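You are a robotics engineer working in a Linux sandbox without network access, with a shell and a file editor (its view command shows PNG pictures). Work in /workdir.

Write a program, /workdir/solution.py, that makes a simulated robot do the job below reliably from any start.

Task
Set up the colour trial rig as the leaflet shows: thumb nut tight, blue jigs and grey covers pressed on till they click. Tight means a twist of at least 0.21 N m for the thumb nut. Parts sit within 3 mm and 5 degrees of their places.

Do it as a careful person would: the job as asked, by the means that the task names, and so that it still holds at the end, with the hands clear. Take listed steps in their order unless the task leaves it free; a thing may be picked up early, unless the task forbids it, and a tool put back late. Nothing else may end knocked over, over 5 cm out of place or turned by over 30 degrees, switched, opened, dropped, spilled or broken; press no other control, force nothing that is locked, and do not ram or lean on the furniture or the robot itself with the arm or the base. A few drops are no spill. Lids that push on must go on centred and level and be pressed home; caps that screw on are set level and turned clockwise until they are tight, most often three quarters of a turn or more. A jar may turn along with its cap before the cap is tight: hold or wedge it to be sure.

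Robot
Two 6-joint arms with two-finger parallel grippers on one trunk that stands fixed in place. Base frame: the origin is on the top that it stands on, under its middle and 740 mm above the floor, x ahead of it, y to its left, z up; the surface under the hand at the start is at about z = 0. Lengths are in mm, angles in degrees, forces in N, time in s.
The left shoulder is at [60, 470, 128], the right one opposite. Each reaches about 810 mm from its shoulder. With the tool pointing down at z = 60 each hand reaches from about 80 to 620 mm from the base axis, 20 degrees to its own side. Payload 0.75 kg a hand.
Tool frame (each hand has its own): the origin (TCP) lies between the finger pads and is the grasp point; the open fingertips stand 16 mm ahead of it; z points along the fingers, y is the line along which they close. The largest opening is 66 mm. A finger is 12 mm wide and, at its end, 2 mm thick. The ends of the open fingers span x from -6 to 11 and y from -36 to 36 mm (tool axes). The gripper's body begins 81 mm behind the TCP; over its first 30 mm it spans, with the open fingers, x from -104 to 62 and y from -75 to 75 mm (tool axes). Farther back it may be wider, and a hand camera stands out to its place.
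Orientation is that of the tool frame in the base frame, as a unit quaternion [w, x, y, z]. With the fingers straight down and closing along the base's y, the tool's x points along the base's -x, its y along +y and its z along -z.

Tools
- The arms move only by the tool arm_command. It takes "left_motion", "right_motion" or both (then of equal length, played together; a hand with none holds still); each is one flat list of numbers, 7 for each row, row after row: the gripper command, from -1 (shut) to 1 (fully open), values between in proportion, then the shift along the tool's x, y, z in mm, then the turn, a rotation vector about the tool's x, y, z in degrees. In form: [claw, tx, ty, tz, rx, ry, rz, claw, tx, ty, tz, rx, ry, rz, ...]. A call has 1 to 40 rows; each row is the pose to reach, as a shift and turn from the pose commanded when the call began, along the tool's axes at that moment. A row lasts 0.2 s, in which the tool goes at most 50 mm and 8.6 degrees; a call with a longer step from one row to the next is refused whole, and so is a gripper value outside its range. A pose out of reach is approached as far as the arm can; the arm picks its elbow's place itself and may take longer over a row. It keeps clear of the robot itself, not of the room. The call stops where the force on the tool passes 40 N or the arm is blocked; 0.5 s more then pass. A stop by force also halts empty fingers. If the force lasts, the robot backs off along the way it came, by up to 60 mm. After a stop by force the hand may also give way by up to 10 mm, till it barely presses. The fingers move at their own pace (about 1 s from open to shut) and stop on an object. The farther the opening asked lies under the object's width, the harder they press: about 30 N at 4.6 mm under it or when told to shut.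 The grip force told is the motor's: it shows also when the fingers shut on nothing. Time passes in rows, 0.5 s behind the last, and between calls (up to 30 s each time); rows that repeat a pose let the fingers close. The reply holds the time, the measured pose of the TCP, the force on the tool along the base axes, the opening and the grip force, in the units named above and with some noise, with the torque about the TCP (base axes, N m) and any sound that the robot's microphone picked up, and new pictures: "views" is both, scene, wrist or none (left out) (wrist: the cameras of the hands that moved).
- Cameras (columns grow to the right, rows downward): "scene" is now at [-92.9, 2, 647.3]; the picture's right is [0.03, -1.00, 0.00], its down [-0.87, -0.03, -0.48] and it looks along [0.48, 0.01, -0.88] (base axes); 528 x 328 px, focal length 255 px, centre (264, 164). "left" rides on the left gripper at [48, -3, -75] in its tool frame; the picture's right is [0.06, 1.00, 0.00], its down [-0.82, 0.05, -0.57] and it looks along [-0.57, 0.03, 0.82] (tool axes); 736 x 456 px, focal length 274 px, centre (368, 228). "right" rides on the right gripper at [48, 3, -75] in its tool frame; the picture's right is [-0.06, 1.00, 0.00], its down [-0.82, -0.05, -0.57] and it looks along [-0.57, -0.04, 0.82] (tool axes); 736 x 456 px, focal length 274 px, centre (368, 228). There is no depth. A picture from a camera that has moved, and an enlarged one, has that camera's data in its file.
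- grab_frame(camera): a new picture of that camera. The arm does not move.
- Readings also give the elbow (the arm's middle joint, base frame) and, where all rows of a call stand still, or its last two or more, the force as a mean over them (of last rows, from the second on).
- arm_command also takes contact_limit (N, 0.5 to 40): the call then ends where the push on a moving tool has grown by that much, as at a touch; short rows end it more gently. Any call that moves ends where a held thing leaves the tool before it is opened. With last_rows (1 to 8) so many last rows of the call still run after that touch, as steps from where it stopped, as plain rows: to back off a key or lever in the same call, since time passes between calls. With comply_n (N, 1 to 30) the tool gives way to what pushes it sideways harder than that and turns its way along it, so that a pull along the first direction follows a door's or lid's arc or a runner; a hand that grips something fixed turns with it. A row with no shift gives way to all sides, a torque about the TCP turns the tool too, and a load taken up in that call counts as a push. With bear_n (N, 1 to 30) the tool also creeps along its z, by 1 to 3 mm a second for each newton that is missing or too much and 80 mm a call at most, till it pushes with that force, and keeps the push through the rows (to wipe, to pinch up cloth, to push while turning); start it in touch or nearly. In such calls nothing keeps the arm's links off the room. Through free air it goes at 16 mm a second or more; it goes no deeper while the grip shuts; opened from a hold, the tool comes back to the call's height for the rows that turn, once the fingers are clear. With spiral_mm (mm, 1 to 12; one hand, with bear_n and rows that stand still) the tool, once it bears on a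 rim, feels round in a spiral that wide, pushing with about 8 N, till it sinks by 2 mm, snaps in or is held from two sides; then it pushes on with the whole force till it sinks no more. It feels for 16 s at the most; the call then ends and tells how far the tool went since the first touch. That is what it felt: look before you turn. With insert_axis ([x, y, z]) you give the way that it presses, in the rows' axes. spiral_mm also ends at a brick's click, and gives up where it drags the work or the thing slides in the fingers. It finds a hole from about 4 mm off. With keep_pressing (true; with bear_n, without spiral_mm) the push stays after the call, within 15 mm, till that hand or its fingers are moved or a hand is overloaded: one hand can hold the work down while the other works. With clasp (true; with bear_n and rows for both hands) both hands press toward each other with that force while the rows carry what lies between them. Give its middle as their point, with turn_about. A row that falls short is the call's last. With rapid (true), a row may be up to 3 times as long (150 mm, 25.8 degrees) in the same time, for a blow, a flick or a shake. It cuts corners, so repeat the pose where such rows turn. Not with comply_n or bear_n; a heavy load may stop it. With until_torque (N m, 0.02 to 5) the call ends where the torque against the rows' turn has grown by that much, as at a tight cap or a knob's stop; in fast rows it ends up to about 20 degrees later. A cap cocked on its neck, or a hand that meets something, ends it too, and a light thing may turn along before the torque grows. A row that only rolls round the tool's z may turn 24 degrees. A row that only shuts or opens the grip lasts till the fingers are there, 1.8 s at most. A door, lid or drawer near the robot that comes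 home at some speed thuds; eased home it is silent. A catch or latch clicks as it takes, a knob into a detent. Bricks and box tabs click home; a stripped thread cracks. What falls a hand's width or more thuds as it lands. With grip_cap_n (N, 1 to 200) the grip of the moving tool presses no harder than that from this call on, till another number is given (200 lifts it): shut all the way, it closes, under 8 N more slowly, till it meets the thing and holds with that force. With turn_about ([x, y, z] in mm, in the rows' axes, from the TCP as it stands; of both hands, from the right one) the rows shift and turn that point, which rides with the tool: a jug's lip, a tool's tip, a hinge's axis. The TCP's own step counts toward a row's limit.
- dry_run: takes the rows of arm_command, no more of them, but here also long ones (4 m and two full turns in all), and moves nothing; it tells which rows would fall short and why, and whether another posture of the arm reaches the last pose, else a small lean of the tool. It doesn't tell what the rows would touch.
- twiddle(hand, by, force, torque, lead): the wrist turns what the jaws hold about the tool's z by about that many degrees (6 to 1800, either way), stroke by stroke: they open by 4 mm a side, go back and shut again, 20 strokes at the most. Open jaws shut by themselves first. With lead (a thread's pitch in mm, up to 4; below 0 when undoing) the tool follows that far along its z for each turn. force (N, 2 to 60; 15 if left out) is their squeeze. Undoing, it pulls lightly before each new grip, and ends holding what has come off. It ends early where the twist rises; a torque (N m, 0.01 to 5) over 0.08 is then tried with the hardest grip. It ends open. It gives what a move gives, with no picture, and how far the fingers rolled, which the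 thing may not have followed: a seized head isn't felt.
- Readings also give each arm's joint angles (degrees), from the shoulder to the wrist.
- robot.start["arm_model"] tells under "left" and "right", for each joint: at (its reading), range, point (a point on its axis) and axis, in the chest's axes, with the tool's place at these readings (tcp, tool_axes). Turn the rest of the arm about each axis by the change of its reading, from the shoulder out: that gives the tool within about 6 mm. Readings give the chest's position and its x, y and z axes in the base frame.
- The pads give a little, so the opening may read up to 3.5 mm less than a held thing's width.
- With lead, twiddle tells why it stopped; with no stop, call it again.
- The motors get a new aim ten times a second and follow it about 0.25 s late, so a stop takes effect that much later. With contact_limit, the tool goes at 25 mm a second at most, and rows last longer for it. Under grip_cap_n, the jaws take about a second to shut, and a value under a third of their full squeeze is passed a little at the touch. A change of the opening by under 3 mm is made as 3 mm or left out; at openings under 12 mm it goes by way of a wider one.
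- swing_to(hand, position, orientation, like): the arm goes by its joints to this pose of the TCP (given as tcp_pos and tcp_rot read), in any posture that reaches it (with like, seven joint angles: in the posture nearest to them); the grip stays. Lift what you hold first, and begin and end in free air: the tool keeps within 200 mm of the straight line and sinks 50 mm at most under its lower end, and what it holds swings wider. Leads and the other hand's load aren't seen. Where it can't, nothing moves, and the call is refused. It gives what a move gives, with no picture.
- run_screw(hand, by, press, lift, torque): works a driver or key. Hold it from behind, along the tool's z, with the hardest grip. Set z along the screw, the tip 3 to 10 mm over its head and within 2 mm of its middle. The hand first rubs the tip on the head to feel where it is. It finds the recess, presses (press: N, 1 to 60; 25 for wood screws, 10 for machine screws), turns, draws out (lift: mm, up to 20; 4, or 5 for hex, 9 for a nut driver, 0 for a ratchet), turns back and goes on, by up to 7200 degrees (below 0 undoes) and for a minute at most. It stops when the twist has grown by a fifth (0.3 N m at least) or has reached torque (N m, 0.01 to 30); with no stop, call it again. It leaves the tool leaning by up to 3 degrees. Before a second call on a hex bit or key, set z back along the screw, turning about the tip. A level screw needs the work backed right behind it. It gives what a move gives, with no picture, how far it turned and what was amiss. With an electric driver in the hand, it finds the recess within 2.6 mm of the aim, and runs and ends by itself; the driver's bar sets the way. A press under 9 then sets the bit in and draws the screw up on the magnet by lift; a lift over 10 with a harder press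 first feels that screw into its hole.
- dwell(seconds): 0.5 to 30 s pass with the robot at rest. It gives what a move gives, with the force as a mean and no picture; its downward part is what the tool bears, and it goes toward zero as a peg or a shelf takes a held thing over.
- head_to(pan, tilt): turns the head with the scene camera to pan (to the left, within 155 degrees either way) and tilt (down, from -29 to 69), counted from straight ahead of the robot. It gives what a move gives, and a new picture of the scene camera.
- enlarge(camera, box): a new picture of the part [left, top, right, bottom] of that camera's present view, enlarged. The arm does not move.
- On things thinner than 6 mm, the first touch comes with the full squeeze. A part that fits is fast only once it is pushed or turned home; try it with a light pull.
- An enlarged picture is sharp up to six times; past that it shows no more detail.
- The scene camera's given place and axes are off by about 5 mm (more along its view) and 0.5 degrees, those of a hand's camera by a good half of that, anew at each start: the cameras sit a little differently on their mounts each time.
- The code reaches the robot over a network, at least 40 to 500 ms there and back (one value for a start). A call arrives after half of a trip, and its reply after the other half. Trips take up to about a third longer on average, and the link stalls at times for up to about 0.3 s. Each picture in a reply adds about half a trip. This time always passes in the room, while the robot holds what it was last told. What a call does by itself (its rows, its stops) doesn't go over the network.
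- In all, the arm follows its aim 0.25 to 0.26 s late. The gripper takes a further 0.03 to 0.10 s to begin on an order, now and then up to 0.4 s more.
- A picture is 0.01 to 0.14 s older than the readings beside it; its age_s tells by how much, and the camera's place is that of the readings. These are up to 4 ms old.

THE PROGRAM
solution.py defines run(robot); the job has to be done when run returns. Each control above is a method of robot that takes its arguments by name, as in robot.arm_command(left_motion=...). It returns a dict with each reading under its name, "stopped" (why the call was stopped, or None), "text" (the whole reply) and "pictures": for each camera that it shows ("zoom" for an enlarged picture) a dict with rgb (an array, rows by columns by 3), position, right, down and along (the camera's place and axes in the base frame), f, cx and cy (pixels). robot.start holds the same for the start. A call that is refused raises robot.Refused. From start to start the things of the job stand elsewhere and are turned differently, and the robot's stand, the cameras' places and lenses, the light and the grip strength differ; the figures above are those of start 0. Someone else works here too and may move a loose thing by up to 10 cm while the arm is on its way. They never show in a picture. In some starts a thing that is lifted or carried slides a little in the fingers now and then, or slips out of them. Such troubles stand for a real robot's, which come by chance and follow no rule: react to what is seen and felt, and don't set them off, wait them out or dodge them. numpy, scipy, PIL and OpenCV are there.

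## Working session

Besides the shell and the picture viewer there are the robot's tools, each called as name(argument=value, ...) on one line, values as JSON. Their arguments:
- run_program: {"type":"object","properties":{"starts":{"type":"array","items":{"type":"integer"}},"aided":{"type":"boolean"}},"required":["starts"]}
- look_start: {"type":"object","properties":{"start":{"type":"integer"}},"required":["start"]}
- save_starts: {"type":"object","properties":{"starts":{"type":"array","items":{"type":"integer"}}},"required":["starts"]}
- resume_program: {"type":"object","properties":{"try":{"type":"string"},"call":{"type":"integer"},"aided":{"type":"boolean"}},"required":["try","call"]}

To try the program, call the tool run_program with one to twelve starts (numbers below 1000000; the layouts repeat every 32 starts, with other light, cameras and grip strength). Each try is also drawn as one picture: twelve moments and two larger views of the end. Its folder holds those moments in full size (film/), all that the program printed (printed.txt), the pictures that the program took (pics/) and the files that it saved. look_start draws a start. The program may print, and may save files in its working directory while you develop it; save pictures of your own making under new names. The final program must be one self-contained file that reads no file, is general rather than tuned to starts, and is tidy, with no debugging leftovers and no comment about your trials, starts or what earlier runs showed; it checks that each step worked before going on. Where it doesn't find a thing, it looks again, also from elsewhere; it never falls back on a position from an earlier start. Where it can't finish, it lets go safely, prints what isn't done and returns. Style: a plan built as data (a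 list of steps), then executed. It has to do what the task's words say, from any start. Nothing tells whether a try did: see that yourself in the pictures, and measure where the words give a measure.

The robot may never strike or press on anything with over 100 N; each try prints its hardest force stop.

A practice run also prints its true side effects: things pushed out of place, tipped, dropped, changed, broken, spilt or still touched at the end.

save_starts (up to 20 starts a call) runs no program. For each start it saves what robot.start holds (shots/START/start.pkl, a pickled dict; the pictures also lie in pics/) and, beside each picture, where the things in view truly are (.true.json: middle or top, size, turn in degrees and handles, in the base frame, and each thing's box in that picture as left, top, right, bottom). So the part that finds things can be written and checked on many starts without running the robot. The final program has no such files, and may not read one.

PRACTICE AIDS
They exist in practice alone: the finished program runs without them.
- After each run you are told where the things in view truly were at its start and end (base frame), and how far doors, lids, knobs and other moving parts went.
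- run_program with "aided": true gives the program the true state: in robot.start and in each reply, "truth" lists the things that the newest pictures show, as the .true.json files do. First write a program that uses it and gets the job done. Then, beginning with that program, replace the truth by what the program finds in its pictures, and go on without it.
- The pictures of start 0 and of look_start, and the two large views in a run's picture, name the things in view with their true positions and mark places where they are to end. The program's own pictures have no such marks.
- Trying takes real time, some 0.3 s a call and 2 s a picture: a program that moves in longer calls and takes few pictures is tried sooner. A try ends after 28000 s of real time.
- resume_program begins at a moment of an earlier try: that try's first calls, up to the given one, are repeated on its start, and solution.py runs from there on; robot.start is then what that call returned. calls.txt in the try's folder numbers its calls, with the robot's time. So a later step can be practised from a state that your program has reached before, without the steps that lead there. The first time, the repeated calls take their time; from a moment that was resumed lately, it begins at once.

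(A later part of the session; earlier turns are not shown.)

```bash
cd /workdir; cat src/g_planning.py
```

```text
# --------------------------------------------------------------------------
# Room to move: obstacles, routes and the choice of grasps
# --------------------------------------------------------------------------

JOINT_REACH = np.array([9, 9, 8, 4, 4, 2])  # about how far the hand goes for a degree of each joint
TIGHT, ROOMY = 1.5, 14.0  # the clearance wanted at the work, and on the way


class Thing:
    def __init__(self, kind, T, merit=0.0):
        self.kind, self.shape, self.merit = kind, kind.shape, merit
        self.T = self.surveyed = T
        self.seat = None
        self.seen_close = False
        self.failures = collections.Counter()

    @property
    def loose(self):
        return self.seat is None and self.kind in PARTS

    @property
    def middle(self):
        return apply(self.T, self.shape.centre)

    @property
    def cloud(self):
        return apply(self.T, self.shape.cloud)


class Load:
    """A thing in the hand; grip is its pose in the tool's frame, and origin the stance in which it was taken."""

    def __init__(self, thing, grip, origin=None):
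        self.thing, self.shape, self.grip, self.origin = thing, thing.shape, grip, origin


class Obstacles:
    """The table top and a cloud of points to keep away from."""

    def __init__(self, clouds):
        points = np.vstack(clouds)
        self.points = points[np.argsort(points[:, 1])]
        self.y = self.points[:, 1].copy()

    def around(self, points, T, reach):
        """The lowest of some points at pose T, and the obstacles near them, in their own frame."""
        world = apply(T, points)
        low, high = world.min(0) - reach, world.max(0) + reach
        slab = self.points[slice(*np.searchsorted(self.y, (low[1], high[1])))]
        slab = slab[slab[:, 2] > low[2]]
        return low[2] + reach, apply(inv(T), slab[(slab[:, 0] > low[0]) & (slab[:, 0] < high[0])])

    def gap(self, shape, T, reach):
        height, near = self.around(shape.points, T, reach)
        return min(height, shape.gap(near, reach))

    def clearance(self, arm, q, opening, load=None, reach=ROOMY):
        """The room round the fingers and their load; the bulkier parts of the arm need some more."""
        frames = arm.frames(q)
        T = frames[-1]
        height, near = self.around(np.vstack(finger_points(opening)), T, reach)
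        near[:, 1] = np.abs(near[:, 1]) - opening / 2
        return min(height, FINGER.gap(near, reach), self.gap(PALM, T, reach + 5) - 5,
                   self.gap(LIMB, frames[2], reach + 5) - 5,
                   self.gap(load.shape, T @ load.grip, reach) if load else reach)


def raised(arm, q, height):
    """A posture with the tool higher, and nearer to the shoulder where the reach calls for it."""
    T = arm.tool(q)
    inward = unit((arm.shoulder - T[:3, 3]) * (1, 1, 0))
    for pull in (0, 0.3, 0.6, 1, -0.5) if height else ():
        higher = arm.solve(shift(*(height * (UP + pull * inward))) @ T, 2)
        if higher is not None and np.abs(higher - q).max() < 50:
            return higher
    return q


def route(arm, goal, obstacles, opening, margin=ROOMY):
    """Postures to pass on the way to a goal: over the things on the table, and no higher than needed."""
    start = arm.q

    def room(q):
        return obstacles.clearance(arm, q, opening, arm.load, margin)

    def underside(q):
        load = [apply(arm.load.grip, arm.load.shape.points)] if arm.load else []
        return apply(arm.tool(q), np.vstack([*finger_points(opening), PALM.points] + load))[:, 2].min()

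    def free(a, b, least):
        shares = np.linspace(0, 1, int(np.abs(b - a) @ JOINT_REACH / 25) + 3)[1:]
        return all(room(a + (b - a) * share) >= least for share in np.random.default_rng(0).permutation(shares))

    leaving, arriving = min(room(start), margin) - 2, min(room(goal), margin) - 2
    near = np.linalg.norm(arm.tool(start)[:3, 3] - arm.tool(goal)[:3, 3]) < 80
    if near and free(start, goal, min(leaving, arriving)):
        return [goal]
    for level in (100, 130, 165, 205, 250):
        first, last = (raised(arm, q, max(level - underside(q), 0)) for q in (start, goal))
        if free(start, first, leaving) and free(last, goal, arriving) and free(first, last, margin - 2):
            return [first, last, goal]
    way = explore(start, goal, lambda a, b: free(a, b, min(leaving, arriving)))
    if way is None:
        raise Trouble("no free way for the %s arm" % arm.name)
    return way


def explore(start, goal, free):
    """Grows trees of free moves from both ends till they meet. Returns the shortened way, or None."""
    rng, trees = np.random.default_rng(0), ([[start]], [[goal]])

    def nearest(tree, q):
        return min(tree, key=lambda branch: np.abs(branch[-1] - q) @ JOINT_REACH)

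    for turn in range(1200):
        aim = start + (goal - start) * rng.uniform(-0.1, 1.1, 6) + rng.normal((0, -15, 0, 0, 0, 0), (14, 14, 18, 18, 18, 18))
        aim = np.clip(aim, np.r_[JOINT_LOW[:4] + 5, 20, -170], JOINT_HIGH - 5)
        branch = nearest(trees[turn % 2], aim)
        q = branch[-1] + (aim - branch[-1]) * min(1, 200 / (np.abs(aim - branch[-1]) @ JOINT_REACH))
        if free(branch[-1], q):
            trees[turn % 2].append(branch + [q])
            other = nearest(trees[1 - turn % 2], q)
            if free(q, other[-1]):
                way, short = (branch + [q] + other[::-1])[::1 - turn % 2 * 2], []
                while len(way) > 1:
                    way = way[next(k for k in range(len(way) - 1, 0, -1) if k == 1 or free(way[0], way[k])):]
                    short.append(way[0])
                return short
    return None


def strain(q):
    """What speaks against a posture: a stretched elbow, and a wrist near its limits."""
    return (max(0, 55 - q[2]) / 10 + max(0, q[2] - 155) / 10 + abs(q[3]) / 50 + (q[5] / 130) ** 2
            + max(0, q[4] - 112) / 10 + max(0, 35 - q[4]) / 10)


class Stance:
    """The hand at a thing: where it grips, and where it hovers empty and loaded."""

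    def __init__(self, arm, grasp, place, opening, empty, loaded, cost):
        self.arm, self.grasp, self.place, self.opening = arm, grasp, place, opening
        self.empty, self.loaded, self.cost = empty, loaded, cost

    def way(self, hover):
        """The shift from the grip to a hover."""
        return self.arm.tool(hover)[:3, 3] - (self.place @ self.grasp.T)[:3, 3]


def stance(arm, thing, grasp, place, obstacles, lift=0.0, limit=np.inf):
    """Plans a grasp of a thing at a place, which it has to leave straight up by lift. None if there is no room."""
    T = place @ grasp.T
    q = arm.solve(T)
    if q is None or strain(q) >= limit:
        return None
    gaps = {grasp.width + spare: obstacles.clearance(arm, q, grasp.width + spare, reach=6) for spare in (14, 8)}
    opening = max(gaps, key=lambda width: min(gaps[width], 3) + width / 100)
    if gaps[opening] < TIGHT:
        return None
    itself, load = Obstacles([apply(place, thing.shape.cloud)]), Load(thing, inv(grasp.T))

    def hover(direction, least, clear):
        for distance in range(15, 170, 15):
            there = arm.solve(shift(*(direction * distance)) @ T, 3)
            if there is None or np.abs(there - q).max() > 50 or obstacles.clearance(arm, there, opening, reach=2) < TIGHT:
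                return None
            if distance >= least and clear(there) >= ROOMY - 2:
                return there
        return None

    empty = hover(-T[:3, 2], 60, lambda there: min(o.clearance(arm, there, opening) for o in (obstacles, itself)))
    if empty is None:
        return None
    inward = unit((arm.shoulder - T[:3, 3]) * (1, 1, 0))
    for slant in (0, 0.35) if lift == 0 and place[2, 3] < 45 else (0,):
        loaded = q if lift is None else hover(unit(UP + slant * inward), lift + 15,
                                              lambda there: obstacles.clearance(arm, there, grasp.width, load))
        if loaded is not None:
            cost = max(strain(q), strain(loaded)) + (6 - gaps[opening]) / 3 + (opening < grasp.width + 10) / 2
            return Stance(arm, grasp, place, opening, empty, loaded, cost + 6 * slant)
    return None


def best_stance(arm, thing, grasp, places, obstacles, lift=0.0, limit=np.inf):
    """The cheapest stance at any of some (pose, cost) places."""
    hand = apply(grasp.T, np.vstack([*finger_points(grasp.width + 8), PALM.points]))
    rows = np.array([place[2] for place, _ in places])
    upright = (rows[:, :3] @ grasp.T[:3, 2] < -0.25) & ((hand @ rows[:, :3].T).min(0) + rows[:, 3] > TIGHT)
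    postures = [(arm.solve(place @ grasp.T), place, cost) for (place, cost), ok in zip(places, upright) if ok and cost < limit]
    best = None
    for _, place, cost in sorted((p for p in postures if p[0] is not None), key=lambda p: strain(p[0]) + p[2]):
        found = stance(arm, thing, grasp, place, obstacles, lift, limit - cost)
        if found and found.cost + cost < limit:
            found.cost += cost
            best, limit = found, found.cost
    return best


def alike(kind, T):
    """The poses in which a thing looks as it does at T, at no cost."""
    return [(T @ rz(yaw), 0.0) for yaw in kind.turns]


EASY = {True: 7.5, False: 14.0}  # the most that a good move costs, to the rig or to the table
Move = collections.namedtuple("Move", "thing pick put cost final")


class Destination:
    """Some (pose, cost) places for a thing; it remembers the best stance there for each arm and grasp."""

    def __init__(self, thing, places, obstacles, lift=0.0, final=False):
        self.thing, self.obstacles, self.final = thing, obstacles, final
        self.grasps = sorted((g for g in thing.kind.grasps if places and not (final and g.rough)), key=lambda g: g.cost)
        self.stance = functools.cache(lambda arm, grasp: best_stance(arm, thing, grasp, places, obstacles, lift))

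    def move(self, arms, T, limit=np.inf):
        """The best move that brings the thing here from pose T, or None."""
        thing, best = self.thing, None
        for grasp, arm in itertools.product(self.grasps, arms):
            cost = grasp.cost + 1.5 * thing.failures[arm, grasp]
            pick = cost < limit and best_stance(arm, thing, grasp, alike(thing.kind, T), self.obstacles, 0, limit - cost)
            put = pick and self.stance(arm, grasp)
            if put and cost + pick.cost + put.cost < limit:
                limit = cost + pick.cost + put.cost
                best = Move(thing, pick, put, limit, self.final)
        return best


def free_spots(thing, obstacles, rig):
    """A few roomy points of the table, near both the thing and the rig, with their costs."""
    x, y = rig.T[:2, 3]
    spots = np.mgrid[130:500:20, y - 390:y + 390:20].reshape(2, -1).T
    room = cKDTree(obstacles.points[:, :2]).query(spots)[0] - thing.shape.radius
    cost = np.maximum(60 - room, 0) / 15 + np.linalg.norm(spots - thing.middle[:2], axis=1) / 300
    cost += np.linalg.norm(spots - (x - 80, y), axis=1) / 200
    hidden = (spots[:, 0] > x) & (np.abs(spots[:, 1] - y) < 190)
    chosen = []
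    for k in np.argsort(cost):
        if room[k] > 8 and not hidden[k] and all(np.linalg.norm(spots[k] - spots[j]) > 110 for j in chosen):
            chosen.append(k)
    return [(spots[k], cost[k]) for k in chosen[:5]]


def releases(thing, spots, tilts, leans=(0, 12, -12, 22, -22)):
    """Poses at some spots from which the thing, let go, comes to lie with one of the tilts."""
    shape = thing.shape
    lies = [(toppled(tilt + lean, shape) @ rz(spin), abs(lean) / 10)
            for tilt in tilts for lean in leans for spin in ((90, -90) if shape.round else (0,))]
    return [(shift(*spot) @ rz(yaw) @ T, cost + extra) for spot, cost in spots
            for yaw in range(0, 360, 30) for T, extra in lies]


def righting(thing, spots, obstacles):
    """The destination at which a thing comes to lie in a handier way than now."""
    tilts = thing.kind.tilts
    return Destination(thing, releases(thing, spots, tilts[:tilts.index(thing.kind.lie(thing.T))]), obstacles)


def restaging(arms, thing, spots, obstacles, onward):
    """The destination at which a thing lies as it does now, but can go on to one of the onward destinations."""
    places, known = [], {}
    for place, cost in releases(thing, spots, [thing.kind.lie(thing.T)], (0,)):
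        key = tuple(np.r_[place[:2, 3], 10 * place[:3, 2], 10 * place[:3, 0] * (not thing.shape.round)].round())
        if key not in known:
            known[key] = next(filter(None, (d.move(arms, place, EASY[d.final]) for d in onward)), None)
        if known[key]:
            places.append((place, cost + known[key].cost))
    return Destination(thing, places, obstacles)


def lying_over(thing, T, others):
    """Those of the others that a thing at pose T would meet when it is lifted."""
    raised = [inv(shift(z=height) @ T) for height in range(4, 120, 4)]
    near = [t for t in others if t is not thing
            and np.linalg.norm((t.middle - apply(T, thing.shape.centre))[:2]) < t.shape.radius + thing.shape.radius]
    return [t for t in near if t.middle[2] > T[2, 3] - 15
            and any(thing.shape.gap(apply(back, t.cloud), 0) < -(1 if thing.kind is SHIELD else 2.5) for back in raised)]
```

```bash
cd /workdir; cat src/h_survey.py src/i_cell.py
```

```text
# --------------------------------------------------------------------------
# Finding things: a picture is laid flat on the table and matched by colour
# --------------------------------------------------------------------------

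CELL = 2.0
GRID = np.stack(np.meshgrid(np.arange(-60, 780, CELL), np.arange(-900, 760, CELL), [0.0], indexing="ij"), -1)[:, :, 0]
BENCH = (GRID[..., 1] > -740) & (GRID[..., 1] < 560)
FAR_EDGE = 196  # of the table, from the foot of the leaflet
BLACK, ORANGE = (-3, -0.55, 0, 0.35, 0, 0.22), (-1.2, 0.6, 0.2, 0.9, -0.25, 0.45)
PALETTE = {  # ranges of brightness, red over green and blue over green, counted from the table's
    "table": [(-0.9, 0.45, -0.06, 0.035, -0.06, 0.04)],
    "base": [(-1.2, -0.25, -0.2, -0.025, 0.06, 0.24)],
    "paper": [(-0.25, 0.8, 0.07, 0.17, -0.02, 0.075)],
    "white": [(0, 0.8, 0.07, 0.32, -0.02, 0.07)],
    "steel": [(-0.55, 0.8, 0.035, 0.15, 0.025, 0.12)],
    "cover": [(-0.7, 0.7, 0, 0.17, 0.085, 0.2)],
    "red": [(-1.8, 0.2, 0.8, 2.2, -0.1, 0.35)],
    "yellow": [(-1.6, 0.4, 0.12, 0.55, -2, -0.3)],
    "brass": [(-1.8, -0.2, 0.12, 0.55, -1.3, -0.2)],
    "jig": [(-1.2, 0.4, -0.3, 0.3, 0.24, 0.7), ORANGE],
    "stem": [BLACK, ORANGE],
    "black": [BLACK],
}
ZOOM = 4
TILES = [[132 * i, 41 + 82 * j, 132 * i + 132, 123 + 82 * j] for j in range(3) for i in range(4)]


def stitched(overview, tiles):
    """One sharp picture from an overview and enlarged parts of it, in the overview's colours."""
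    rgb = cv2.resize(overview["rgb"], None, fx=ZOOM, fy=ZOOM, interpolation=cv2.INTER_CUBIC)
    for (left, top, right, bottom), tile in zip(TILES, tiles):
        coarse = overview["rgb"][top:bottom, left:right].astype(np.float32)
        small = cv2.resize(tile["rgb"], coarse.shape[1::-1], interpolation=cv2.INTER_AREA).astype(np.float32)
        ratio = (cv2.GaussianBlur(coarse, (0, 0), 9) + 8) / (cv2.GaussianBlur(small, (0, 0), 9) + 8)
        size = ((right - left) * ZOOM, (bottom - top) * ZOOM)
        sharp = (cv2.resize(tile["rgb"], size, interpolation=cv2.INTER_AREA) + 8.0) * cv2.resize(ratio, size) - 8
        rgb[top * ZOOM:bottom * ZOOM, left * ZOOM:right * ZOOM] = np.clip(sharp, 0, 255)
    return dict(overview, rgb=rgb, **{key: overview[key] * ZOOM for key in ("f", "cx", "cy")})


def grown(mask, mm):
    size = 2 * int(round(mm / CELL)) + 1
    return cv2.dilate(mask.astype(np.uint8), cv2.getStructuringElement(cv2.MORPH_ELLIPSE, (size, size))) > 0


def window(image, corner, size):
    """A part of a map, with zeros where it reaches over the map's edge."""
    out = np.zeros(size, np.float32)
    low, high = np.clip(corner, 0, image.shape), np.clip(corner + size, 0, image.shape)
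    if np.all(high > low):
        a, b = low - corner, high - corner
        out[a[0]:b[0], a[1]:b[1]] = image[low[0]:high[0], low[1]:high[1]]
    return out


class Overhead:
    """A view laid flat on the table: where each material's colour shows, and what is accounted for."""

    def __init__(self, view, known=()):
        self.view = view
        pixels = view.project(GRID)
        self.edge = next((t.T[0, 3] + FAR_EDGE for t in known if t.kind is LEAFLET), 730)
        self.open = view.shows(pixels) & (view.depth(GRID) > 20) & (GRID[..., 0] < self.edge - 4)
        for shape, T in view.screens:
            self.open &= ~grown(self.painted(shape, T) > 0, 6)
        colours = view.sample(colour_of(view.rgb), pixels)
        bare = self.open & BENCH & (GRID[..., 0] > 60)
        for thing in known:
            bare &= self.painted(thing.shape, thing.T) == 0
        colours -= self.table_colour(colours[bare if bare.any() else BENCH])
        self.maps = {tag: np.any([cv2.inRange(colours, r[::2], r[1::2]) for r in ranges], 0) & self.open
                     for tag, ranges in PALETTE.items()}
        self.odd = self.open & ~self.maps["table"]
        for thing in known:
            self.account_for(thing)

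    @staticmethod
    def table_colour(colours):
        """The commonest greenish colour."""
        colours = colours[::max(len(colours) // 3000, 1)]
        green = colours[colours[:, 1] <= np.percentile(colours[:, 1], 70)]
        crowd = cKDTree(green[:, 1:]).query_ball_point(green[:, 1:], 0.02, return_length=True)
        return np.median(green[np.abs(green[:, 1:] - green[crowd.argmax(), 1:]).max(1) < 0.04], 0)

    def cast(self, points):
        """The map cells (row, column) on which points show."""
        eye = self.view.eye
        flat = eye[:2] + (points[..., :2] - eye[:2]) * eye[2] / np.maximum(eye[2] - points[..., 2:], 0.12 * eye[2])
        return (flat - GRID[0, 0, :2]) / CELL

    def painted(self, shape, T, corner=(0, 0), size=GRID.shape[:2]):
        """For each cell the number of the shape's solid that shows there, or 0."""
        image = np.zeros(size, np.uint8)
        eye = apply(inv(T), self.view.eye)
        for k in np.argsort([-np.linalg.norm(s.centre - eye) for s in shape.solids]):
            cells = (self.cast(apply(T, shape.solids[k].points)) - corner)[:, ::-1]
            hull = cv2.convexHull(cells.astype(np.float32))[:, 0]
            hull -= 0.45 * unit(hull - hull.mean(0))
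            cv2.fillConvexPoly(image, np.rint(hull * 16).astype(np.int32), int(k) + 1, shift=4)
        return image

    def account_for(self, thing):
        """Takes a thing's own colours off the maps; what lies on top of it stays."""
        image, tags = self.painted(thing.shape, thing.T), [s.tag for s in thing.shape.solids]
        near = grown(image > 0, 4)
        own = np.zeros_like(near)
        for tag in set(tags):
            own |= self.maps[tag] & grown(np.isin(image, 1 + np.flatnonzero(np.array(tags) == tag)), 4)
        own = near & grown(own, 2) if thing.kind is not LEAFLET else near
        self.maps = {tag: image & ~own for tag, image in self.maps.items()}
        self.odd &= ~own

    def evidence(self, kind):
        """For each of a kind's materials, and for its surroundings, what each cell says for or against it."""
        against = -0.4 * self.odd - self.maps["table"]
        layers = {s.tag: np.where(self.maps[s.tag], 1, against) for s in kind.shape.solids}
        layers["around"] = -0.7 * self.maps[kind.colour]
        layers["decides"] = self.odd | self.maps["table"]
        return {name: layer.astype(np.float32) for name, layer in layers.items()}

    def match(self, kind, T, reach, evidence):
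        """Slides a thing over the map by up to reach. Returns the best score (1 at most) and pose."""
        cells = np.clip(self.cast(apply(T, kind.shape.points)), -20, np.array(GRID.shape[:2]) + 20)
        corner = np.floor(cells.min(0)).astype(int) - 5
        size, slack = np.ceil(cells.max(0)).astype(int) + 6 - corner, int(reach / CELL)
        image, tags = self.painted(kind.shape, T, corner, size), np.array([""] + [s.tag for s in kind.shape.solids])

        def total(name, mask):
            return cv2.matchTemplate(window(evidence[name], corner - slack, size + 2 * slack),
                                     mask.astype(np.float32), cv2.TM_CCORR)

        scores = sum(total(tag, (tags == tag)[image]) for tag in set(tags[1:]))
        scores += total("around", grown(image > 0, 8) & ~grown(image > 0, 2))
        scores /= 0.7 * total("decides", image > 0) + 0.3 * np.count_nonzero(image) + 1
        best = np.unravel_index(scores.argmax(), scores.shape)
        eye, middle = self.view.eye, apply(T, kind.shape.centre)
        return scores[best], shift(*(np.array(best) - slack) * CELL * (1 - middle[2] / eye[2])) @ T

    def refutes(self, thing):
        """Whether the view shows that a thing is not at its place."""
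        image = self.painted(thing.shape, thing.T) > 0
        return np.count_nonzero(image & self.maps["table"]) > 0.25 * np.count_nonzero(image)

    def seeds(self, kind, region):
        """Points of the table on which the kind's colour shows."""
        spread = kind.shape.radius / 4 / CELL
        density = cv2.GaussianBlur((self.maps[kind.colour] & region).astype(np.float32), (0, 0), spread)
        peaks = (density == ndimage.maximum_filter(density, int(2 * spread) * 2 + 1)) & (density > 0.12)
        chosen = []
        for point in GRID[peaks][np.argsort(-density[peaks])][:400]:
            if all(np.linalg.norm(point - other) > 0.6 * kind.shape.radius for other in chosen):
                chosen.append(point)
        return chosen[:30]

    def guesses(self, kind, region, tilts):
        """Likely poses of things of a kind, as (score, pose): a few for each seed and way of lying."""
        evidence, eye, radius, found = self.evidence(kind), self.view.eye, kind.shape.radius, []

        def best(T, yaws, reach):
            middle = apply(T, kind.shape.centre)
            return max((self.match(kind, about(middle, rz(yaw)) @ T, reach, evidence) for yaw in yaws),
                       key=lambda option: option[0])

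        for seed, tilt in itertools.product(self.seeds(kind, region), tilts):
            T = toppled(tilt, kind.shape)
            T = shift(*(seed + (eye - seed) * apply(T, kind.shape.centre)[2] / eye[2])[:2]) @ T
            step = 2.5 if kind in FIXTURES else 15
            yaws = np.arange(-10, 11, step) if kind in FIXTURES else np.arange(0, 360 / (1 if tilt % 180 else len(kind.turns)), step)
            score, T = best(T, yaws, 0.7 * radius + 8)
            for turn in (0, 180) if kind is COVER and tilt else (0,):
                T = about(apply(T, kind.shape.centre), rz(turn)) @ T
                for _ in range(4 if kind in FIXTURES else 2):
                    score, T = best(T, (0, -step / 3, step / 3) if len(yaws) > 1 else (0,), radius / 6 + 2)
                if score > 0.2 and not any(np.all(np.abs(to_twist(inv(T) @ other)) < 4) for _, other in found):
                    found.append((score, T))
        return found

    def clutter(self, things):
        """Points on whatever else may stand on the table, as high as its outline in the picture allows."""
        odd = self.odd & ~self.maps["yellow"] & (GRID[..., 0] < self.edge - 20)
        for thing in things:
            odd &= ~grown(self.painted(thing.shape, thing.T) > 0, 24)
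        odd = cv2.morphologyEx(odd.astype(np.uint8), cv2.MORPH_OPEN, np.ones((3, 3), np.uint8))
        points, columns = GRID[::3, ::3][odd[::3, ::3] > 0], []
        odd = grown(odd, 4)
        for height in range(0, 170, 8):
            cells = np.rint(self.cast(points + height * UP)).astype(int)
            points = points[odd[tuple(np.clip(cells, 0, np.array(odd.shape) - 1).T)]]
            columns.append(points + (height + 4) * UP)
        return np.vstack(columns)


FLAT, LOOSE = (5, 5, 0.5, 0.4, 0.4, 8), (6, 6, 5, 7, 7, 8)


def lifted(shape, T, eye, supports):
    """The pose drawn toward the eye till the shape no longer sinks into the table or other things."""
    middle = apply(T, shape.centre)
    for height in range(0, 90, 2):
        there = shift(*(eye - middle) * height / (eye[2] - middle[2])) @ T
        points = apply(there, shape.cloud[::4])
        if points[:, 2].min() > -1.5 and all(other.gap(apply(inv(place), points), 0) > -3.6 for other, place in supports):
            return there
    return T


def fitted(kind, T, view, things):
    """Fits a guess to the picture's edges: as it would lie on the table, or else leaning on other things."""
    shape, middle = kind.shape, apply(T, kind.shape.centre)
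    reach = int(np.clip(7 * view.f / np.linalg.norm(middle - view.eye), 7, 16))
    reaches = (reach, int(0.7 * reach), 5, 4, 3, 3)
    near = [(t.shape, t.T) for t in things if np.linalg.norm(t.middle - middle) < t.shape.radius + shape.radius + 60]
    best = fit(shape, T, [view], FLAT, reaches, near)
    if kind in FIXTURES or best.support > 0.93 or all(s.gap(apply(inv(P) @ T, shape.cloud), 9) > 8 for s, P in near):
        return best
    for _ in range(2):
        leaning = fit(shape, lifted(shape, T, view.eye, near), [view], LOOSE, reaches, near)
        T = leaning.T
    return leaning if leaning.support > best.support + 0.04 and apply(T, shape.points)[:, 2].min() > -3 else best


def find(flat, wanted, known, region=BENCH, upset=(), hints=()):
    """Finds up to wanted[kind] things beside the known ones. Only kinds in upset may lie in unusual ways."""
    view, found = flat.view, []
    queue = [(2, None, thing.kind, thing.T) for thing in hints]
    queue += [(0.5 + score / 2, None, kind, T) for kind in wanted if wanted[kind]
              for score, T in flat.guesses(kind, region, kind.tilts if kind in upset else kind.usual)]
    evidence = functools.lru_cache(None)(lambda kind, count: flat.evidence(kind))
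    while queue:
        queue.sort(key=lambda entry: entry[0])
        merit, rated, kind, T = queue.pop()
        if merit < (0.5 if kind in FIXTURES else 0.6):
            break
        if sum(t.kind is kind for t in found) == wanted[kind]:
            continue
        if rated == len(found):
            found.append(Thing(kind, T, merit))
            flat.account_for(found[-1])
        elif flat.match(kind, T, 8, evidence(kind, len(found)))[0] > 0.2:
            result = fitted(kind, T, view, known + found)
            score = flat.match(kind, result.T, 2, evidence(kind, len(found)))[0]
            unusual = kind.lie(result.T) not in kind.usual + kind.tilts[:1]
            if score > 0.2:
                queue.append((0.4 * score + 0.6 * result.support - 0.04 * unusual, len(found), kind, result.T))
    return found
# --------------------------------------------------------------------------
# The work cell: what is known about it, and looking at it with the hands
# --------------------------------------------------------------------------


WALL = np.mgrid[FAR_EDGE:FAR_EDGE + 1, -900:900:12, 8:400:12].reshape(3, -1).T

SEARCH_ROUND = ((0, 0), (150, 0), (0, -200), (220, -330), (0, -480), (-170, -330), (-170, 0), (0, 200), (-170, 280),
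                (220, 300))  # points of the table to look at for a lost thing, counted from the rig


def farthest_apart(postures, count):
    """A varied choice of postures, in an order that is short to go through."""
    Q, weights = np.array(postures), np.array([2, 2, 1.5, 1, 1.3, 0.5])
    chosen = [np.abs(Q - np.median(Q, 0)).sum(1).argmin()]
    while len(chosen) < min(count, len(Q)):
        chosen.append(np.min([np.linalg.norm((Q - Q[k]) * weights, axis=1) for k in chosen], 0).argmax())
    order = [chosen.pop(0)]
    while chosen:
        order.append(chosen.pop(np.argmin([np.abs(Q[k] - Q[order[-1]]).max() for k in chosen])))
    return Q[order]


class Cell:
    def __init__(self, robot, seats):
        self.robot, self.seats = robot, seats
        self.arms = [Arm(robot, "left"), Arm(robot, "right")]
        self.things, self.rig, self.clutter = [], None, np.zeros((0, 3))
        self.upset = set()  # kinds of which a thing may have fallen over
        self.at_work, self.sightings = None, []
        self.scene, self.scene_error = None, np.eye(4)

    # What is where

    def standing(self):
        """The things that are in no hand."""
        held = [arm.load.thing for arm in self.arms if arm.load]
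        return [t for t in self.things if t not in held]

    def forget(self, thing):
        """Gives up what is known of a thing, which may have fallen anywhere."""
        self.upset.add(thing.kind)
        self.things = [t for t in self.things if t is not thing]

    @property
    def clicks(self):
        return sum(arm.clicks for arm in self.arms)

    def loose(self, kind=None):
        return [t for t in self.standing() if t.loose and kind in (None, t.kind)]

    def obstacles(self, *ignored):
        wall = [WALL + (t.T[0, 3], 0, 0) for t in self.things if t.kind is LEAFLET]
        return Obstacles([self.clutter, TRUNK.cloud] + wall + [t.cloud for t in self.standing() if t not in ignored])

    def neighbours(self, thing):
        return [(t.shape, t.T) for t in self.standing() if t is not thing and t.kind is not LEAFLET
                and np.linalg.norm(t.middle - thing.middle) < t.shape.radius + thing.shape.radius + 60]

    # Moving about

    @staticmethod
    def parking(arm):
        return arm.solve(shift(200, -520 * arm.side, 300) @ DOWN)

    def park(self):
        if self.at_work:
            self.travel(self.at_work, self.parking(self.at_work))
            self.at_work = None

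    def travel(self, arm, goal, opening=None, margin=ROOMY):
        """Takes an arm to a posture, with the other one out of its way."""
        if self.at_work is not arm:
            self.park()
            self.at_work = arm
        widest = arm.width if arm.load else max(arm.width, opening or 0)
        arm.sweep(route(arm, goal, self.obstacles(), widest, margin), opening=opening)

    def viewpoints(self, arm, target, distance, tilts, margin):
        """Postures in free air from which the hand's camera sees a point."""
        obstacles, postures = self.obstacles(), []
        for azimuth, tilt, roll in itertools.product(range(0, 360, 30), tilts, range(0, 360, 45)):
            q = arm.solve(gazing(arm, target, distance, azimuth, tilt, roll), 8)
            if (q is not None and abs(q[3]) < 80 and abs(q[5]) < 150
                    and obstacles.clearance(arm, q, FULL_OPENING, reach=margin) >= margin):
                postures.append(q)
        return postures

    def visit(self, thing, count):
        """Takes a hand to places from which a thing on the rig shows well, at a slant, and yields it at each."""
        points, others = thing.cloud[::len(thing.cloud) // 40 + 1], self.neighbours(thing)
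        options, visited = [], []
        for arm in self.arms:
            for q in self.viewpoints(arm, thing.middle, 190, (35, 50), 25):
                eye = (arm.tool(q) @ arm.mount)[:3, 3]
                met = np.min([shape.entry(T, eye, unit(points - eye))[0] for shape, T in others], 0)
                hidden = np.mean(met < np.linalg.norm(points - eye, axis=1) - 8)
                options.append((10 * hidden + strain(q) + (arm is not self.at_work), arm, q, eye))
        for _, arm, q, eye in sorted(options, key=lambda option: option[0]):
            if len(visited) < count and all(np.linalg.norm(eye - other) > 90 for other in visited):
                visited.append(eye)
                self.travel(arm, q, FULL_OPENING)
                yield arm

    # Looking with the scene camera

    def scene_view(self):
        view = View(self.scene, camera_pose(self.scene) @ self.scene_error)
        view.screens = [(TRUNK, np.eye(4))] + [limb for arm in self.arms for limb in arm.limbs()]
        return view

    def survey(self, pan=0):
        self.park()
        overview = self.robot.head_to(pan=pan, tilt=58)["pictures"]["scene"]
        tiles = [self.robot.enlarge(camera="scene", box=tile)["pictures"]["zoom"] for tile in TILES]
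        self.scene = stitched(overview, tiles)
        self.read_scene()

    def read_scene(self):
        view = self.scene_view()
        missing = {kind: 1 for kind in FIXTURES if not any(t.kind is kind for t in self.things)}
        if missing:
            self.things += find(Overhead(view, self.things), missing, self.things)
            self.rig = next((t for t in self.things if t.kind is BASE), None)
        self.clutter = self.take_stock(view).clutter(self.things)

    def align_scene(self):
        """Corrects the scene camera's place, so that it shows the rig where the hands found it."""
        view = self.scene_view()
        given, points = view.T, corners((-85, 85), (-85, 85), [30])
        pixels = view.project(apply(self.rig.surveyed, points))

        def misfit(twist):
            view.T = given @ from_twist(twist)
            return np.r_[(view.project(apply(self.rig.T, points)) - pixels).ravel() / 0.5, twist / (4, 4, 7, 0.5, 0.5, 0.5)]

        self.scene_error = from_twist(least_squares(misfit, np.zeros(6)).x)
        self.things = [self.rig]
        self.read_scene()

    def take_stock(self, view, centre=None, radius=np.inf):
        """Brings the loose things up to date: all of them, or those that a hand sees round a point."""
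        close = centre is not None
        old = [t for t in self.loose() if not close or np.linalg.norm(t.middle - centre) < radius]
        known = [t for t in self.standing() if t not in old]
        flat = Overhead(view, known)
        region = BENCH & (np.linalg.norm(GRID - view.on_level(view.project(centre), 0), axis=2) < radius) if close else BENCH
        self.things = [t for t in self.things if t not in old]
        wanted = {kind: kind.count - sum(t.kind is kind for t in self.things) for kind in PARTS}
        found = find(flat, wanted, known, region, self.upset, old)
        for new in found:
            same = [t for t in old if t.kind is new.kind and np.linalg.norm(t.middle - new.middle) < 25]
            thing = min(same, key=lambda t: np.linalg.norm(t.middle - new.middle), default=new)
            if close or not thing.seen_close or np.linalg.norm(thing.middle - new.middle) > 8:
                thing.T, thing.seen_close = new.T, close
            thing.merit = new.merit
            self.things.append(thing)
            self.clutter = self.clutter[np.linalg.norm((self.clutter - thing.middle)[:, :2], axis=1) > thing.shape.radius + 15]
            old = [t for t in old if t is not thing]
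        for thing in old:
            if not flat.refutes(thing) and sum(t.kind is thing.kind for t in self.things) < thing.kind.count:
                thing.merit = 0.0
                self.things.append(thing)
        return flat

    # Looking with the hands

    def view(self, arm):
        view = hand_view(arm, arm.picture())
        view.screens = [(TRUNK, np.eye(4))] + ([(arm.load.shape, arm.pose @ arm.load.grip)] if arm.load else [])
        return view

    def calibrate(self, arm):
        """Looks at the base from many sides, to learn where the hand and its camera truly are."""
        for q in farthest_apart(self.viewpoints(arm, apply(self.rig.T, (0, 0, 30)), 250, (10, 25, 40), 45), 9):
            self.travel(arm, q, FULL_OPENING, margin=35)
            view = self.view(arm)
            found = seek_landmark(BASE.shape, self.rig.T, view, 20 if arm.calibrated else 46)
            if found.support > 0.65:
                self.sightings.append(Sighting(arm, arm.joints, self.rig, view, found))
                adjust(self.arms, self.sightings)
                arm.calibrated = sum(s.arm is arm for s in self.sightings) >= 3

    def look_for(self, thing, arm):
        """Looks at a loose thing from where the hand is. Returns whether it is there."""
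        view, centre = self.view(arm), thing.middle
        for radius in (thing.shape.radius + 65, 200):
            self.take_stock(view, centre, radius)
            if thing in self.things:
                return thing.merit > 0
        return False

    def search(self, kind):
        """Goes over the table with the hands' cameras till a loose thing of a kind shows."""
        self.upset.add(kind)
        for x, y in SEARCH_ROUND:
            target = self.rig.T[:3, 3] + (x, y, 0)
            postures = [(arm, q) for arm in self.arms for q in self.viewpoints(arm, target, 300, (0, 15, 30), 25)]
            if postures and not self.loose(kind):
                arm, q = min(postures, key=lambda option: strain(option[1]) + 5 * option[0].tool(option[1])[2, 2])
                self.travel(arm, q, FULL_OPENING)
                self.take_stock(self.view(arm), target, 240)

    def drift(self, view):
        """The small move that takes the rig from where it is known to where this view shows it."""
        members = [t for t in self.things if t is self.rig or (t.seat and t.kind not in (JIG, COVER))]
        assembly = joined([(t.shape, inv(self.rig.T) @ t.T) for t in members])
        others = [(t.shape, t.T) for t in self.things if t.seat and t not in members]
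        found = fit(assembly, self.rig.T, [view], (1.5, 1.5, 1, 0.25, 0.25, 0.3), (8, 5, 4, 3, 3), others)
        return found.T @ inv(self.rig.T)

    def refit(self, thing, view, sigma, T=None):
        """Fits a thing near its known pose, or near T."""
        return fit(thing.shape, thing.T if T is None else T, [view], sigma, (12, 8, 6, 4, 3, 3), self.neighbours(thing))

    def check_grip(self, arm, view):
        """Measures how the load lies in the hand; it may have slid along the pads, or swung or rolled between them."""
        load, tool, view.screens = arm.load, arm.pose, []

        def measured(T):
            return fit(load.shape, T, [view], (2, 0.6, 2, 1, 3, 1), (12, 8, 6, 4, 3, 3), frame=tool)

        down = -tool[2, :3] * (1, 0, 1)
        slides = [tool @ from_twist(np.r_[down * mm, 0, turn, 0]) @ inv(tool)
                  for mm in (0, 4, 8) for turn in (0, -9, 9, -18, 18)]
        rolls = (0, -7, 7, -14, 14, -21, 21) if load.thing.kind in (SHIELD, JIG) else (0,)
        found = measured(tool @ load.grip)
        for changes in (zip(slides[:1] * 6, rolls[1:]), zip(slides[1:], [0] * 14), itertools.product(slides[1:], rolls[1:])):
            if found.support < 0.8:
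                best = max((measured(slide @ tool @ load.grip @ rz(roll)) for slide, roll in changes),
                           key=lambda other: other.support, default=found)
                found = best if best.support > found.support + 0.06 else found
        if found.support < 0.5:
            raise Trouble("the %s lies badly in the hand" % load.thing.kind.name)
        load.grip = inv(tool) @ found.T
        view.screens = [(TRUNK, np.eye(4)), (load.shape, found.T)]
        return found
```

```bash
cd /workdir; cat src/j_skills.py src/l_plan.py
```

```text
# --------------------------------------------------------------------------
# Taking things and putting them down
# --------------------------------------------------------------------------


def takeable(arms, thing, obstacles, limit=np.inf):
    return any(best_stance(arm, thing, grasp, alike(thing.kind, thing.T), obstacles, 0, limit - grasp.cost)
               for grasp in thing.kind.grasps for arm in arms)


def clearing(cell, things):
    """A move that takes one of some things out of the way, or None."""
    for thing in things:
        obstacles = cell.obstacles(thing)
        spots = [s for s in free_spots(thing, obstacles, cell.rig) if np.linalg.norm(s[0] - thing.middle[:2]) > 90]
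        as_it_lies = Destination(thing, releases(thing, spots, [thing.kind.lie(thing.T)]), obstacles)
        move = righting(thing, spots, obstacles).move(cell.arms, thing.T) or as_it_lies.move(cell.arms, thing.T)
        if move:
            return move
    return None


def hemmed_in(cell):
    """The loose things that the hands could not take once the rig has grown up to their turn."""
    found, grown_up = [], []
    for kind, group in itertools.groupby(cell.seats, lambda seat: seat.kind):
        grown_up += [apply(cell.rig.T @ seat.T, kind.shape.cloud) for seat in group]
        fixed = Obstacles(grown_up + [TRUNK.cloud] + [t.cloud for t in cell.things if not t.loose])
        found += [t for t in cell.loose(kind)
                  if np.linalg.norm(t.middle - cell.rig.middle) < 260 and not takeable(cell.arms, t, fixed, 6)]
    return found


def next_move(cell, kind, goals, lift):
    """The best move toward getting a thing of a kind to one of the goals: straight there, or by way of the table."""
    arms, loose = cell.arms, cell.loose()
    on_rig = lying_over(Thing(kind, goals[0][0]), goals[0][0], loose) + lying_over(cell.rig, cell.rig.T, loose)
    in_the_way = [t for t in on_rig if t.kind is not kind]
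    covered = {t: lying_over(t, t.T, loose) for t in [t for t in on_rig if t.kind is kind][:1] or cell.loose(kind)}
    things = [t for t in covered if not covered[t]]
    move = clearing(cell, in_the_way or ([] if things else sum(covered.values(), [])))
    if move:
        return move

    def options(thing):
        """Ways to move a thing, the shortest first."""
        obstacles = cell.obstacles(thing)
        direct = Destination(thing, goals, obstacles, lift, final=True)
        yield direct.move(arms, thing.T, EASY[True])
        spots = free_spots(thing, obstacles, cell.rig)
        righted = righting(thing, spots, obstacles)
        yield righted.move(arms, thing.T, EASY[False])
        yield restaging(arms, thing, spots, obstacles, (direct, righted)).move(arms, thing.T) if takeable(
            arms, thing, obstacles) else None
        yield direct.move(arms, thing.T) or righted.move(arms, thing.T)

    things = things or list(covered)
    for moves in zip(*map(options, things)):
        if any(moves):
            return min(filter(None, moves), key=lambda m: m.cost - m.thing.seen_close + 3 * (m.thing.merit == 0))
    for thing in things:
        move = clearing(cell, sorted((t for t in loose if t is not thing and np.linalg.norm(t.middle - thing.middle) < 130),
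                                     key=lambda t: np.linalg.norm(t.middle - thing.middle)))
        if move:
            return move
    raise Trouble("no way to take a %s" % kind.name)


def close_in(arm, T, back):
    """Goes to the tool pose T along the fingers, from that far back."""
    arm.settle(T @ shift(z=12 - back), 2, 3)
    arm.glide(T @ shift(z=-14), 12)
    arm.settle(T @ shift(z=-12), 2, 5, 2)
    arm.glide(T, 5)
    arm.settle(T, 1.2, 0.9, 3)


def grip(cell, thing, pick):
    """Shuts the fingers on a thing, coming from the stance's hover."""
    arm = pick.arm
    close_in(arm, pick.place @ pick.grasp.T, np.linalg.norm(pick.way(pick.empty)))
    arm.set_opening(0)
    if not -6 < arm.width - pick.grasp.width < 3:
        raise Trouble("the %s was missed" % thing.kind.name)
    arm.load = Load(thing, inv(pick.grasp.T), pick)


def confirmed(cell, move):
    """Looks at the thing from the hover. Returns the move fitted to what is seen, or None if it has to be planned anew."""
    thing, pick = move.thing, move.pick
    cell.travel(pick.arm, pick.empty, pick.opening)
    if not cell.look_for(thing, pick.arm):
        thing.failures[pick.arm, pick.grasp] += 1
        if sum(thing.failures.values()) > 2:
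            cell.forget(thing)
        return None
    place = min((T for T, _ in alike(thing.kind, thing.T)), key=lambda T: np.abs(T - pick.place)[:3, :3].sum())
    change = to_twist(inv(pick.place) @ place)
    if np.linalg.norm(change[:3]) > 15 or np.linalg.norm(change[3:]) > 12:
        return None
    pick = stance(pick.arm, thing, pick.grasp, place, cell.obstacles(thing))
    if pick and abs(pick.opening - pick.arm.opening) > 2:
        pick.arm.set_opening(pick.opening)
    return pick and move._replace(pick=pick)


def let_go(put):
    """Opens the fingers and draws them back."""
    arm = put.arm
    if arm.load:
        arm.load.thing.T = arm.pose @ arm.load.grip
    arm.set_opening(put.opening)
    arm.load = None
    arm.glide(shift(*put.way(put.empty)) @ arm.pose, 12)


def set_down(cell, put):
    """Lays the load on the table and looks how it has come to lie."""
    arm, load, thing = put.arm, put.arm.load, put.arm.load.thing
    cell.travel(arm, put.loaded)
    with contextlib.suppress(Trouble):
        cell.check_grip(arm, cell.view(arm))
    T = put.place @ put.grasp.T
    lowest = [apply(place, thing.shape.points)[:, 2].min() for place in (put.place, T @ load.grip)]
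    T = shift(z=lowest[0] - lowest[1]) @ T
    arm.glide(shift(z=6) @ T, 10)
    arm.glide(shift(z=-0.5) @ T, 4, free=False)
    let_go(put)
    lie = thing.kind.lie(thing.T)
    cell.upset |= {thing.kind} if lie not in thing.kind.usual else set()
    level = min((rx(lie) @ rz(yaw) for yaw in thing.kind.turns), key=lambda R: angle_between(R[2, :3], thing.T[2, :3]))
    thing.T = about(thing.middle, swing(thing.T[:3, :3] @ level[2, :3], UP)) @ thing.T
    thing.T = shift(z=-apply(thing.T, thing.shape.points)[:, 2].min()) @ thing.T
    cell.look_for(thing, arm)


def carry_out(cell, move):
    """Takes a thing up, and puts it down again unless the move is final. Returns whether it was where it was expected."""
    move = confirmed(cell, move)
    if move is None:
        return False
    thing, pick, arm = move.thing, move.pick, move.pick.arm
    thing.failures[arm, pick.grasp] += 1
    grip(cell, thing, pick)
    cell.check_grip(arm, cell.view(arm))
    arm.glide(shift(*pick.way(pick.loaded)) @ arm.pose, 12)
    if not move.final:
        set_down(cell, move.put)
        thing.failures.clear()
    return True


def fetch(cell, kind, goals, lift):
    """Takes up a thing of a kind so that it can go to one of the goals. Returns the stance for that."""
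    for _ in range(12):
        if not cell.loose(kind):
            cell.upset.add(kind)
            cell.survey()
            cell.search(kind)
        if not cell.loose(kind):
            raise Trouble("no %s is to be seen" % kind.name)
        move = next_move(cell, kind, goals, lift)
        if carry_out(cell, move) and move.final:
            return move.put
    raise Trouble("no %s could be taken up" % kind.name)


def make_safe(cell):
    """After a trouble: puts a load back where it was taken from, and draws the hand clear."""
    arm = cell.at_work
    if arm is None:
        return
    if arm.holds():
        rise(cell, arm, UP)
        set_down(cell, arm.load.origin)
    elif arm.load:
        cell.forget(arm.load.thing)
        arm.load = None
    elif arm.squeeze > 5 and arm.width > 3:
        arm.set_opening(arm.width + 10)
    rise(cell, arm, -arm.pose[:3, 2])


def rise(cell, arm, direction):
    """Moves in a straight line till the hand and its load are in free air."""
    obstacles, goal = cell.obstacles(), None
    for distance in range(0, 130, 10):
        q = arm.solve(shift(*(direction * distance)) @ arm.pose, 1)
        if q is None:
            break
        goal = arm.tool(q)
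        if obstacles.clearance(arm, q, arm.width, arm.load) >= ROOMY:
            break
    if goal is not None:
        arm.glide(goal, 8, free=False)
# --------------------------------------------------------------------------
# The plan
# --------------------------------------------------------------------------

CORNERS = dict(zip(("far left", "near left", "far right", "near right"), PINS))
ATTEMPTS = 6
Step = collections.namedtuple("Step", "title action seat")


def find_rig(cell, _):
    """Folds the arms away and looks over the table, from other angles too if the base does not show."""
    for arm in cell.arms:
        arm.sweep([cell.parking(arm)])
    for pan in (0, -20, 20):
        cell.survey(pan)
        if cell.rig:
            return
    raise Trouble("the base is not to be seen")


def calibrate(cell, _):
    for arm in reversed(cell.arms):
        if not arm.calibrated:
            cell.calibrate(arm)
    if not all(arm.calibrated for arm in cell.arms):
        raise Trouble("the hands' cameras do not find the base")
    cell.park()
    cell.align_scene()


def make_room(cell, _):
    """Moves aside the parts that the growing rig would shut in."""
    for _ in range(6):
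        move = clearing(cell, hemmed_in(cell))
        if move is None:
            return
        carry_out(cell, move)


def stand_clear(cell, _):
    cell.park()


def make_seats():
    def four(name, kind, height, catches, rest=0.0, hosts=(None,) * 4):
        return [Seat("%s %s" % (corner, name), kind, shift(*at, height) @ rz(-90), catches, rest, host)
                for (corner, at), host in zip(CORNERS.items(), hosts)]

    jigs = four("jig", JIG, 80.3, (30.7,), 0.7)
    return [Seat("drive wheel", WHEEL, shift(z=30), (62, 25)), *four("spindle", SPINDLE, 30, (22,)),
            Seat("spray shield", SHIELD, shift(z=55), (56, 37, 26)), Seat("thumb nut", NUT, shift(z=74), (18,), 7.5),
            *four("cone", CONE, 57.3, (54, 23)), *jigs, *four("cover", COVER, 151.6, (29,), 1, jigs)]


def make_plan(seats):
    base = Seat("base", BASE, np.eye(4), ())
    fastening = {NUT: [("run down", run_down), ("tighten", tighten)],
                 JIG: [("turn", turn_round), ("press home", press_home), ("straighten", turn_round)],
                 COVER: [("press home", press_home), ("straighten", turn_round)]}
    plan = [Step("find the base", find_rig, base), Step("calibrate the hands", calibrate, base),
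            Step("make room round the base", make_room, base)]
    plan += [Step("%s the %s" % (verb, seat.name), action, seat)
             for seat in seats for verb, action in [("put on", put_on)] + fastening.get(seat.kind, [])]
    plan += [Step("check the %s" % seat.name, turn_round, seat) for seat in seats if seat.kind is COVER]
    return plan + [Step("take the hands clear", stand_clear, base)]


def recover(cell):
    """Brings the hands to safety after a trouble, and looks at the table anew."""
    for _ in range(3):
        try:
            make_safe(cell)
            cell.survey()
            return
        except (Trouble, cell.robot.Refused, ValueError) as trouble:
            print("While recovering:", trouble)


def run(robot):
    seats = make_seats()
    cell, plan, failures = Cell(robot, seats), make_plan(seats), collections.Counter()
    while True:
        undone = [step for step in plan if step not in step.seat.done]
        if not undone or failures[undone[0]] == ATTEMPTS:
            break
        step = undone[0]
        try:
            step.action(cell, step.seat)
            step.seat.done.add(step)
        except (Trouble, robot.Refused, ValueError) as trouble:
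            print("Could not %s: %s." % (step.title, trouble))
            failures[step] += 1
            recover(cell)
    print("Not done: %s." % "; ".join(step.title for step in undone) if undone else "The rig is set up.")
```

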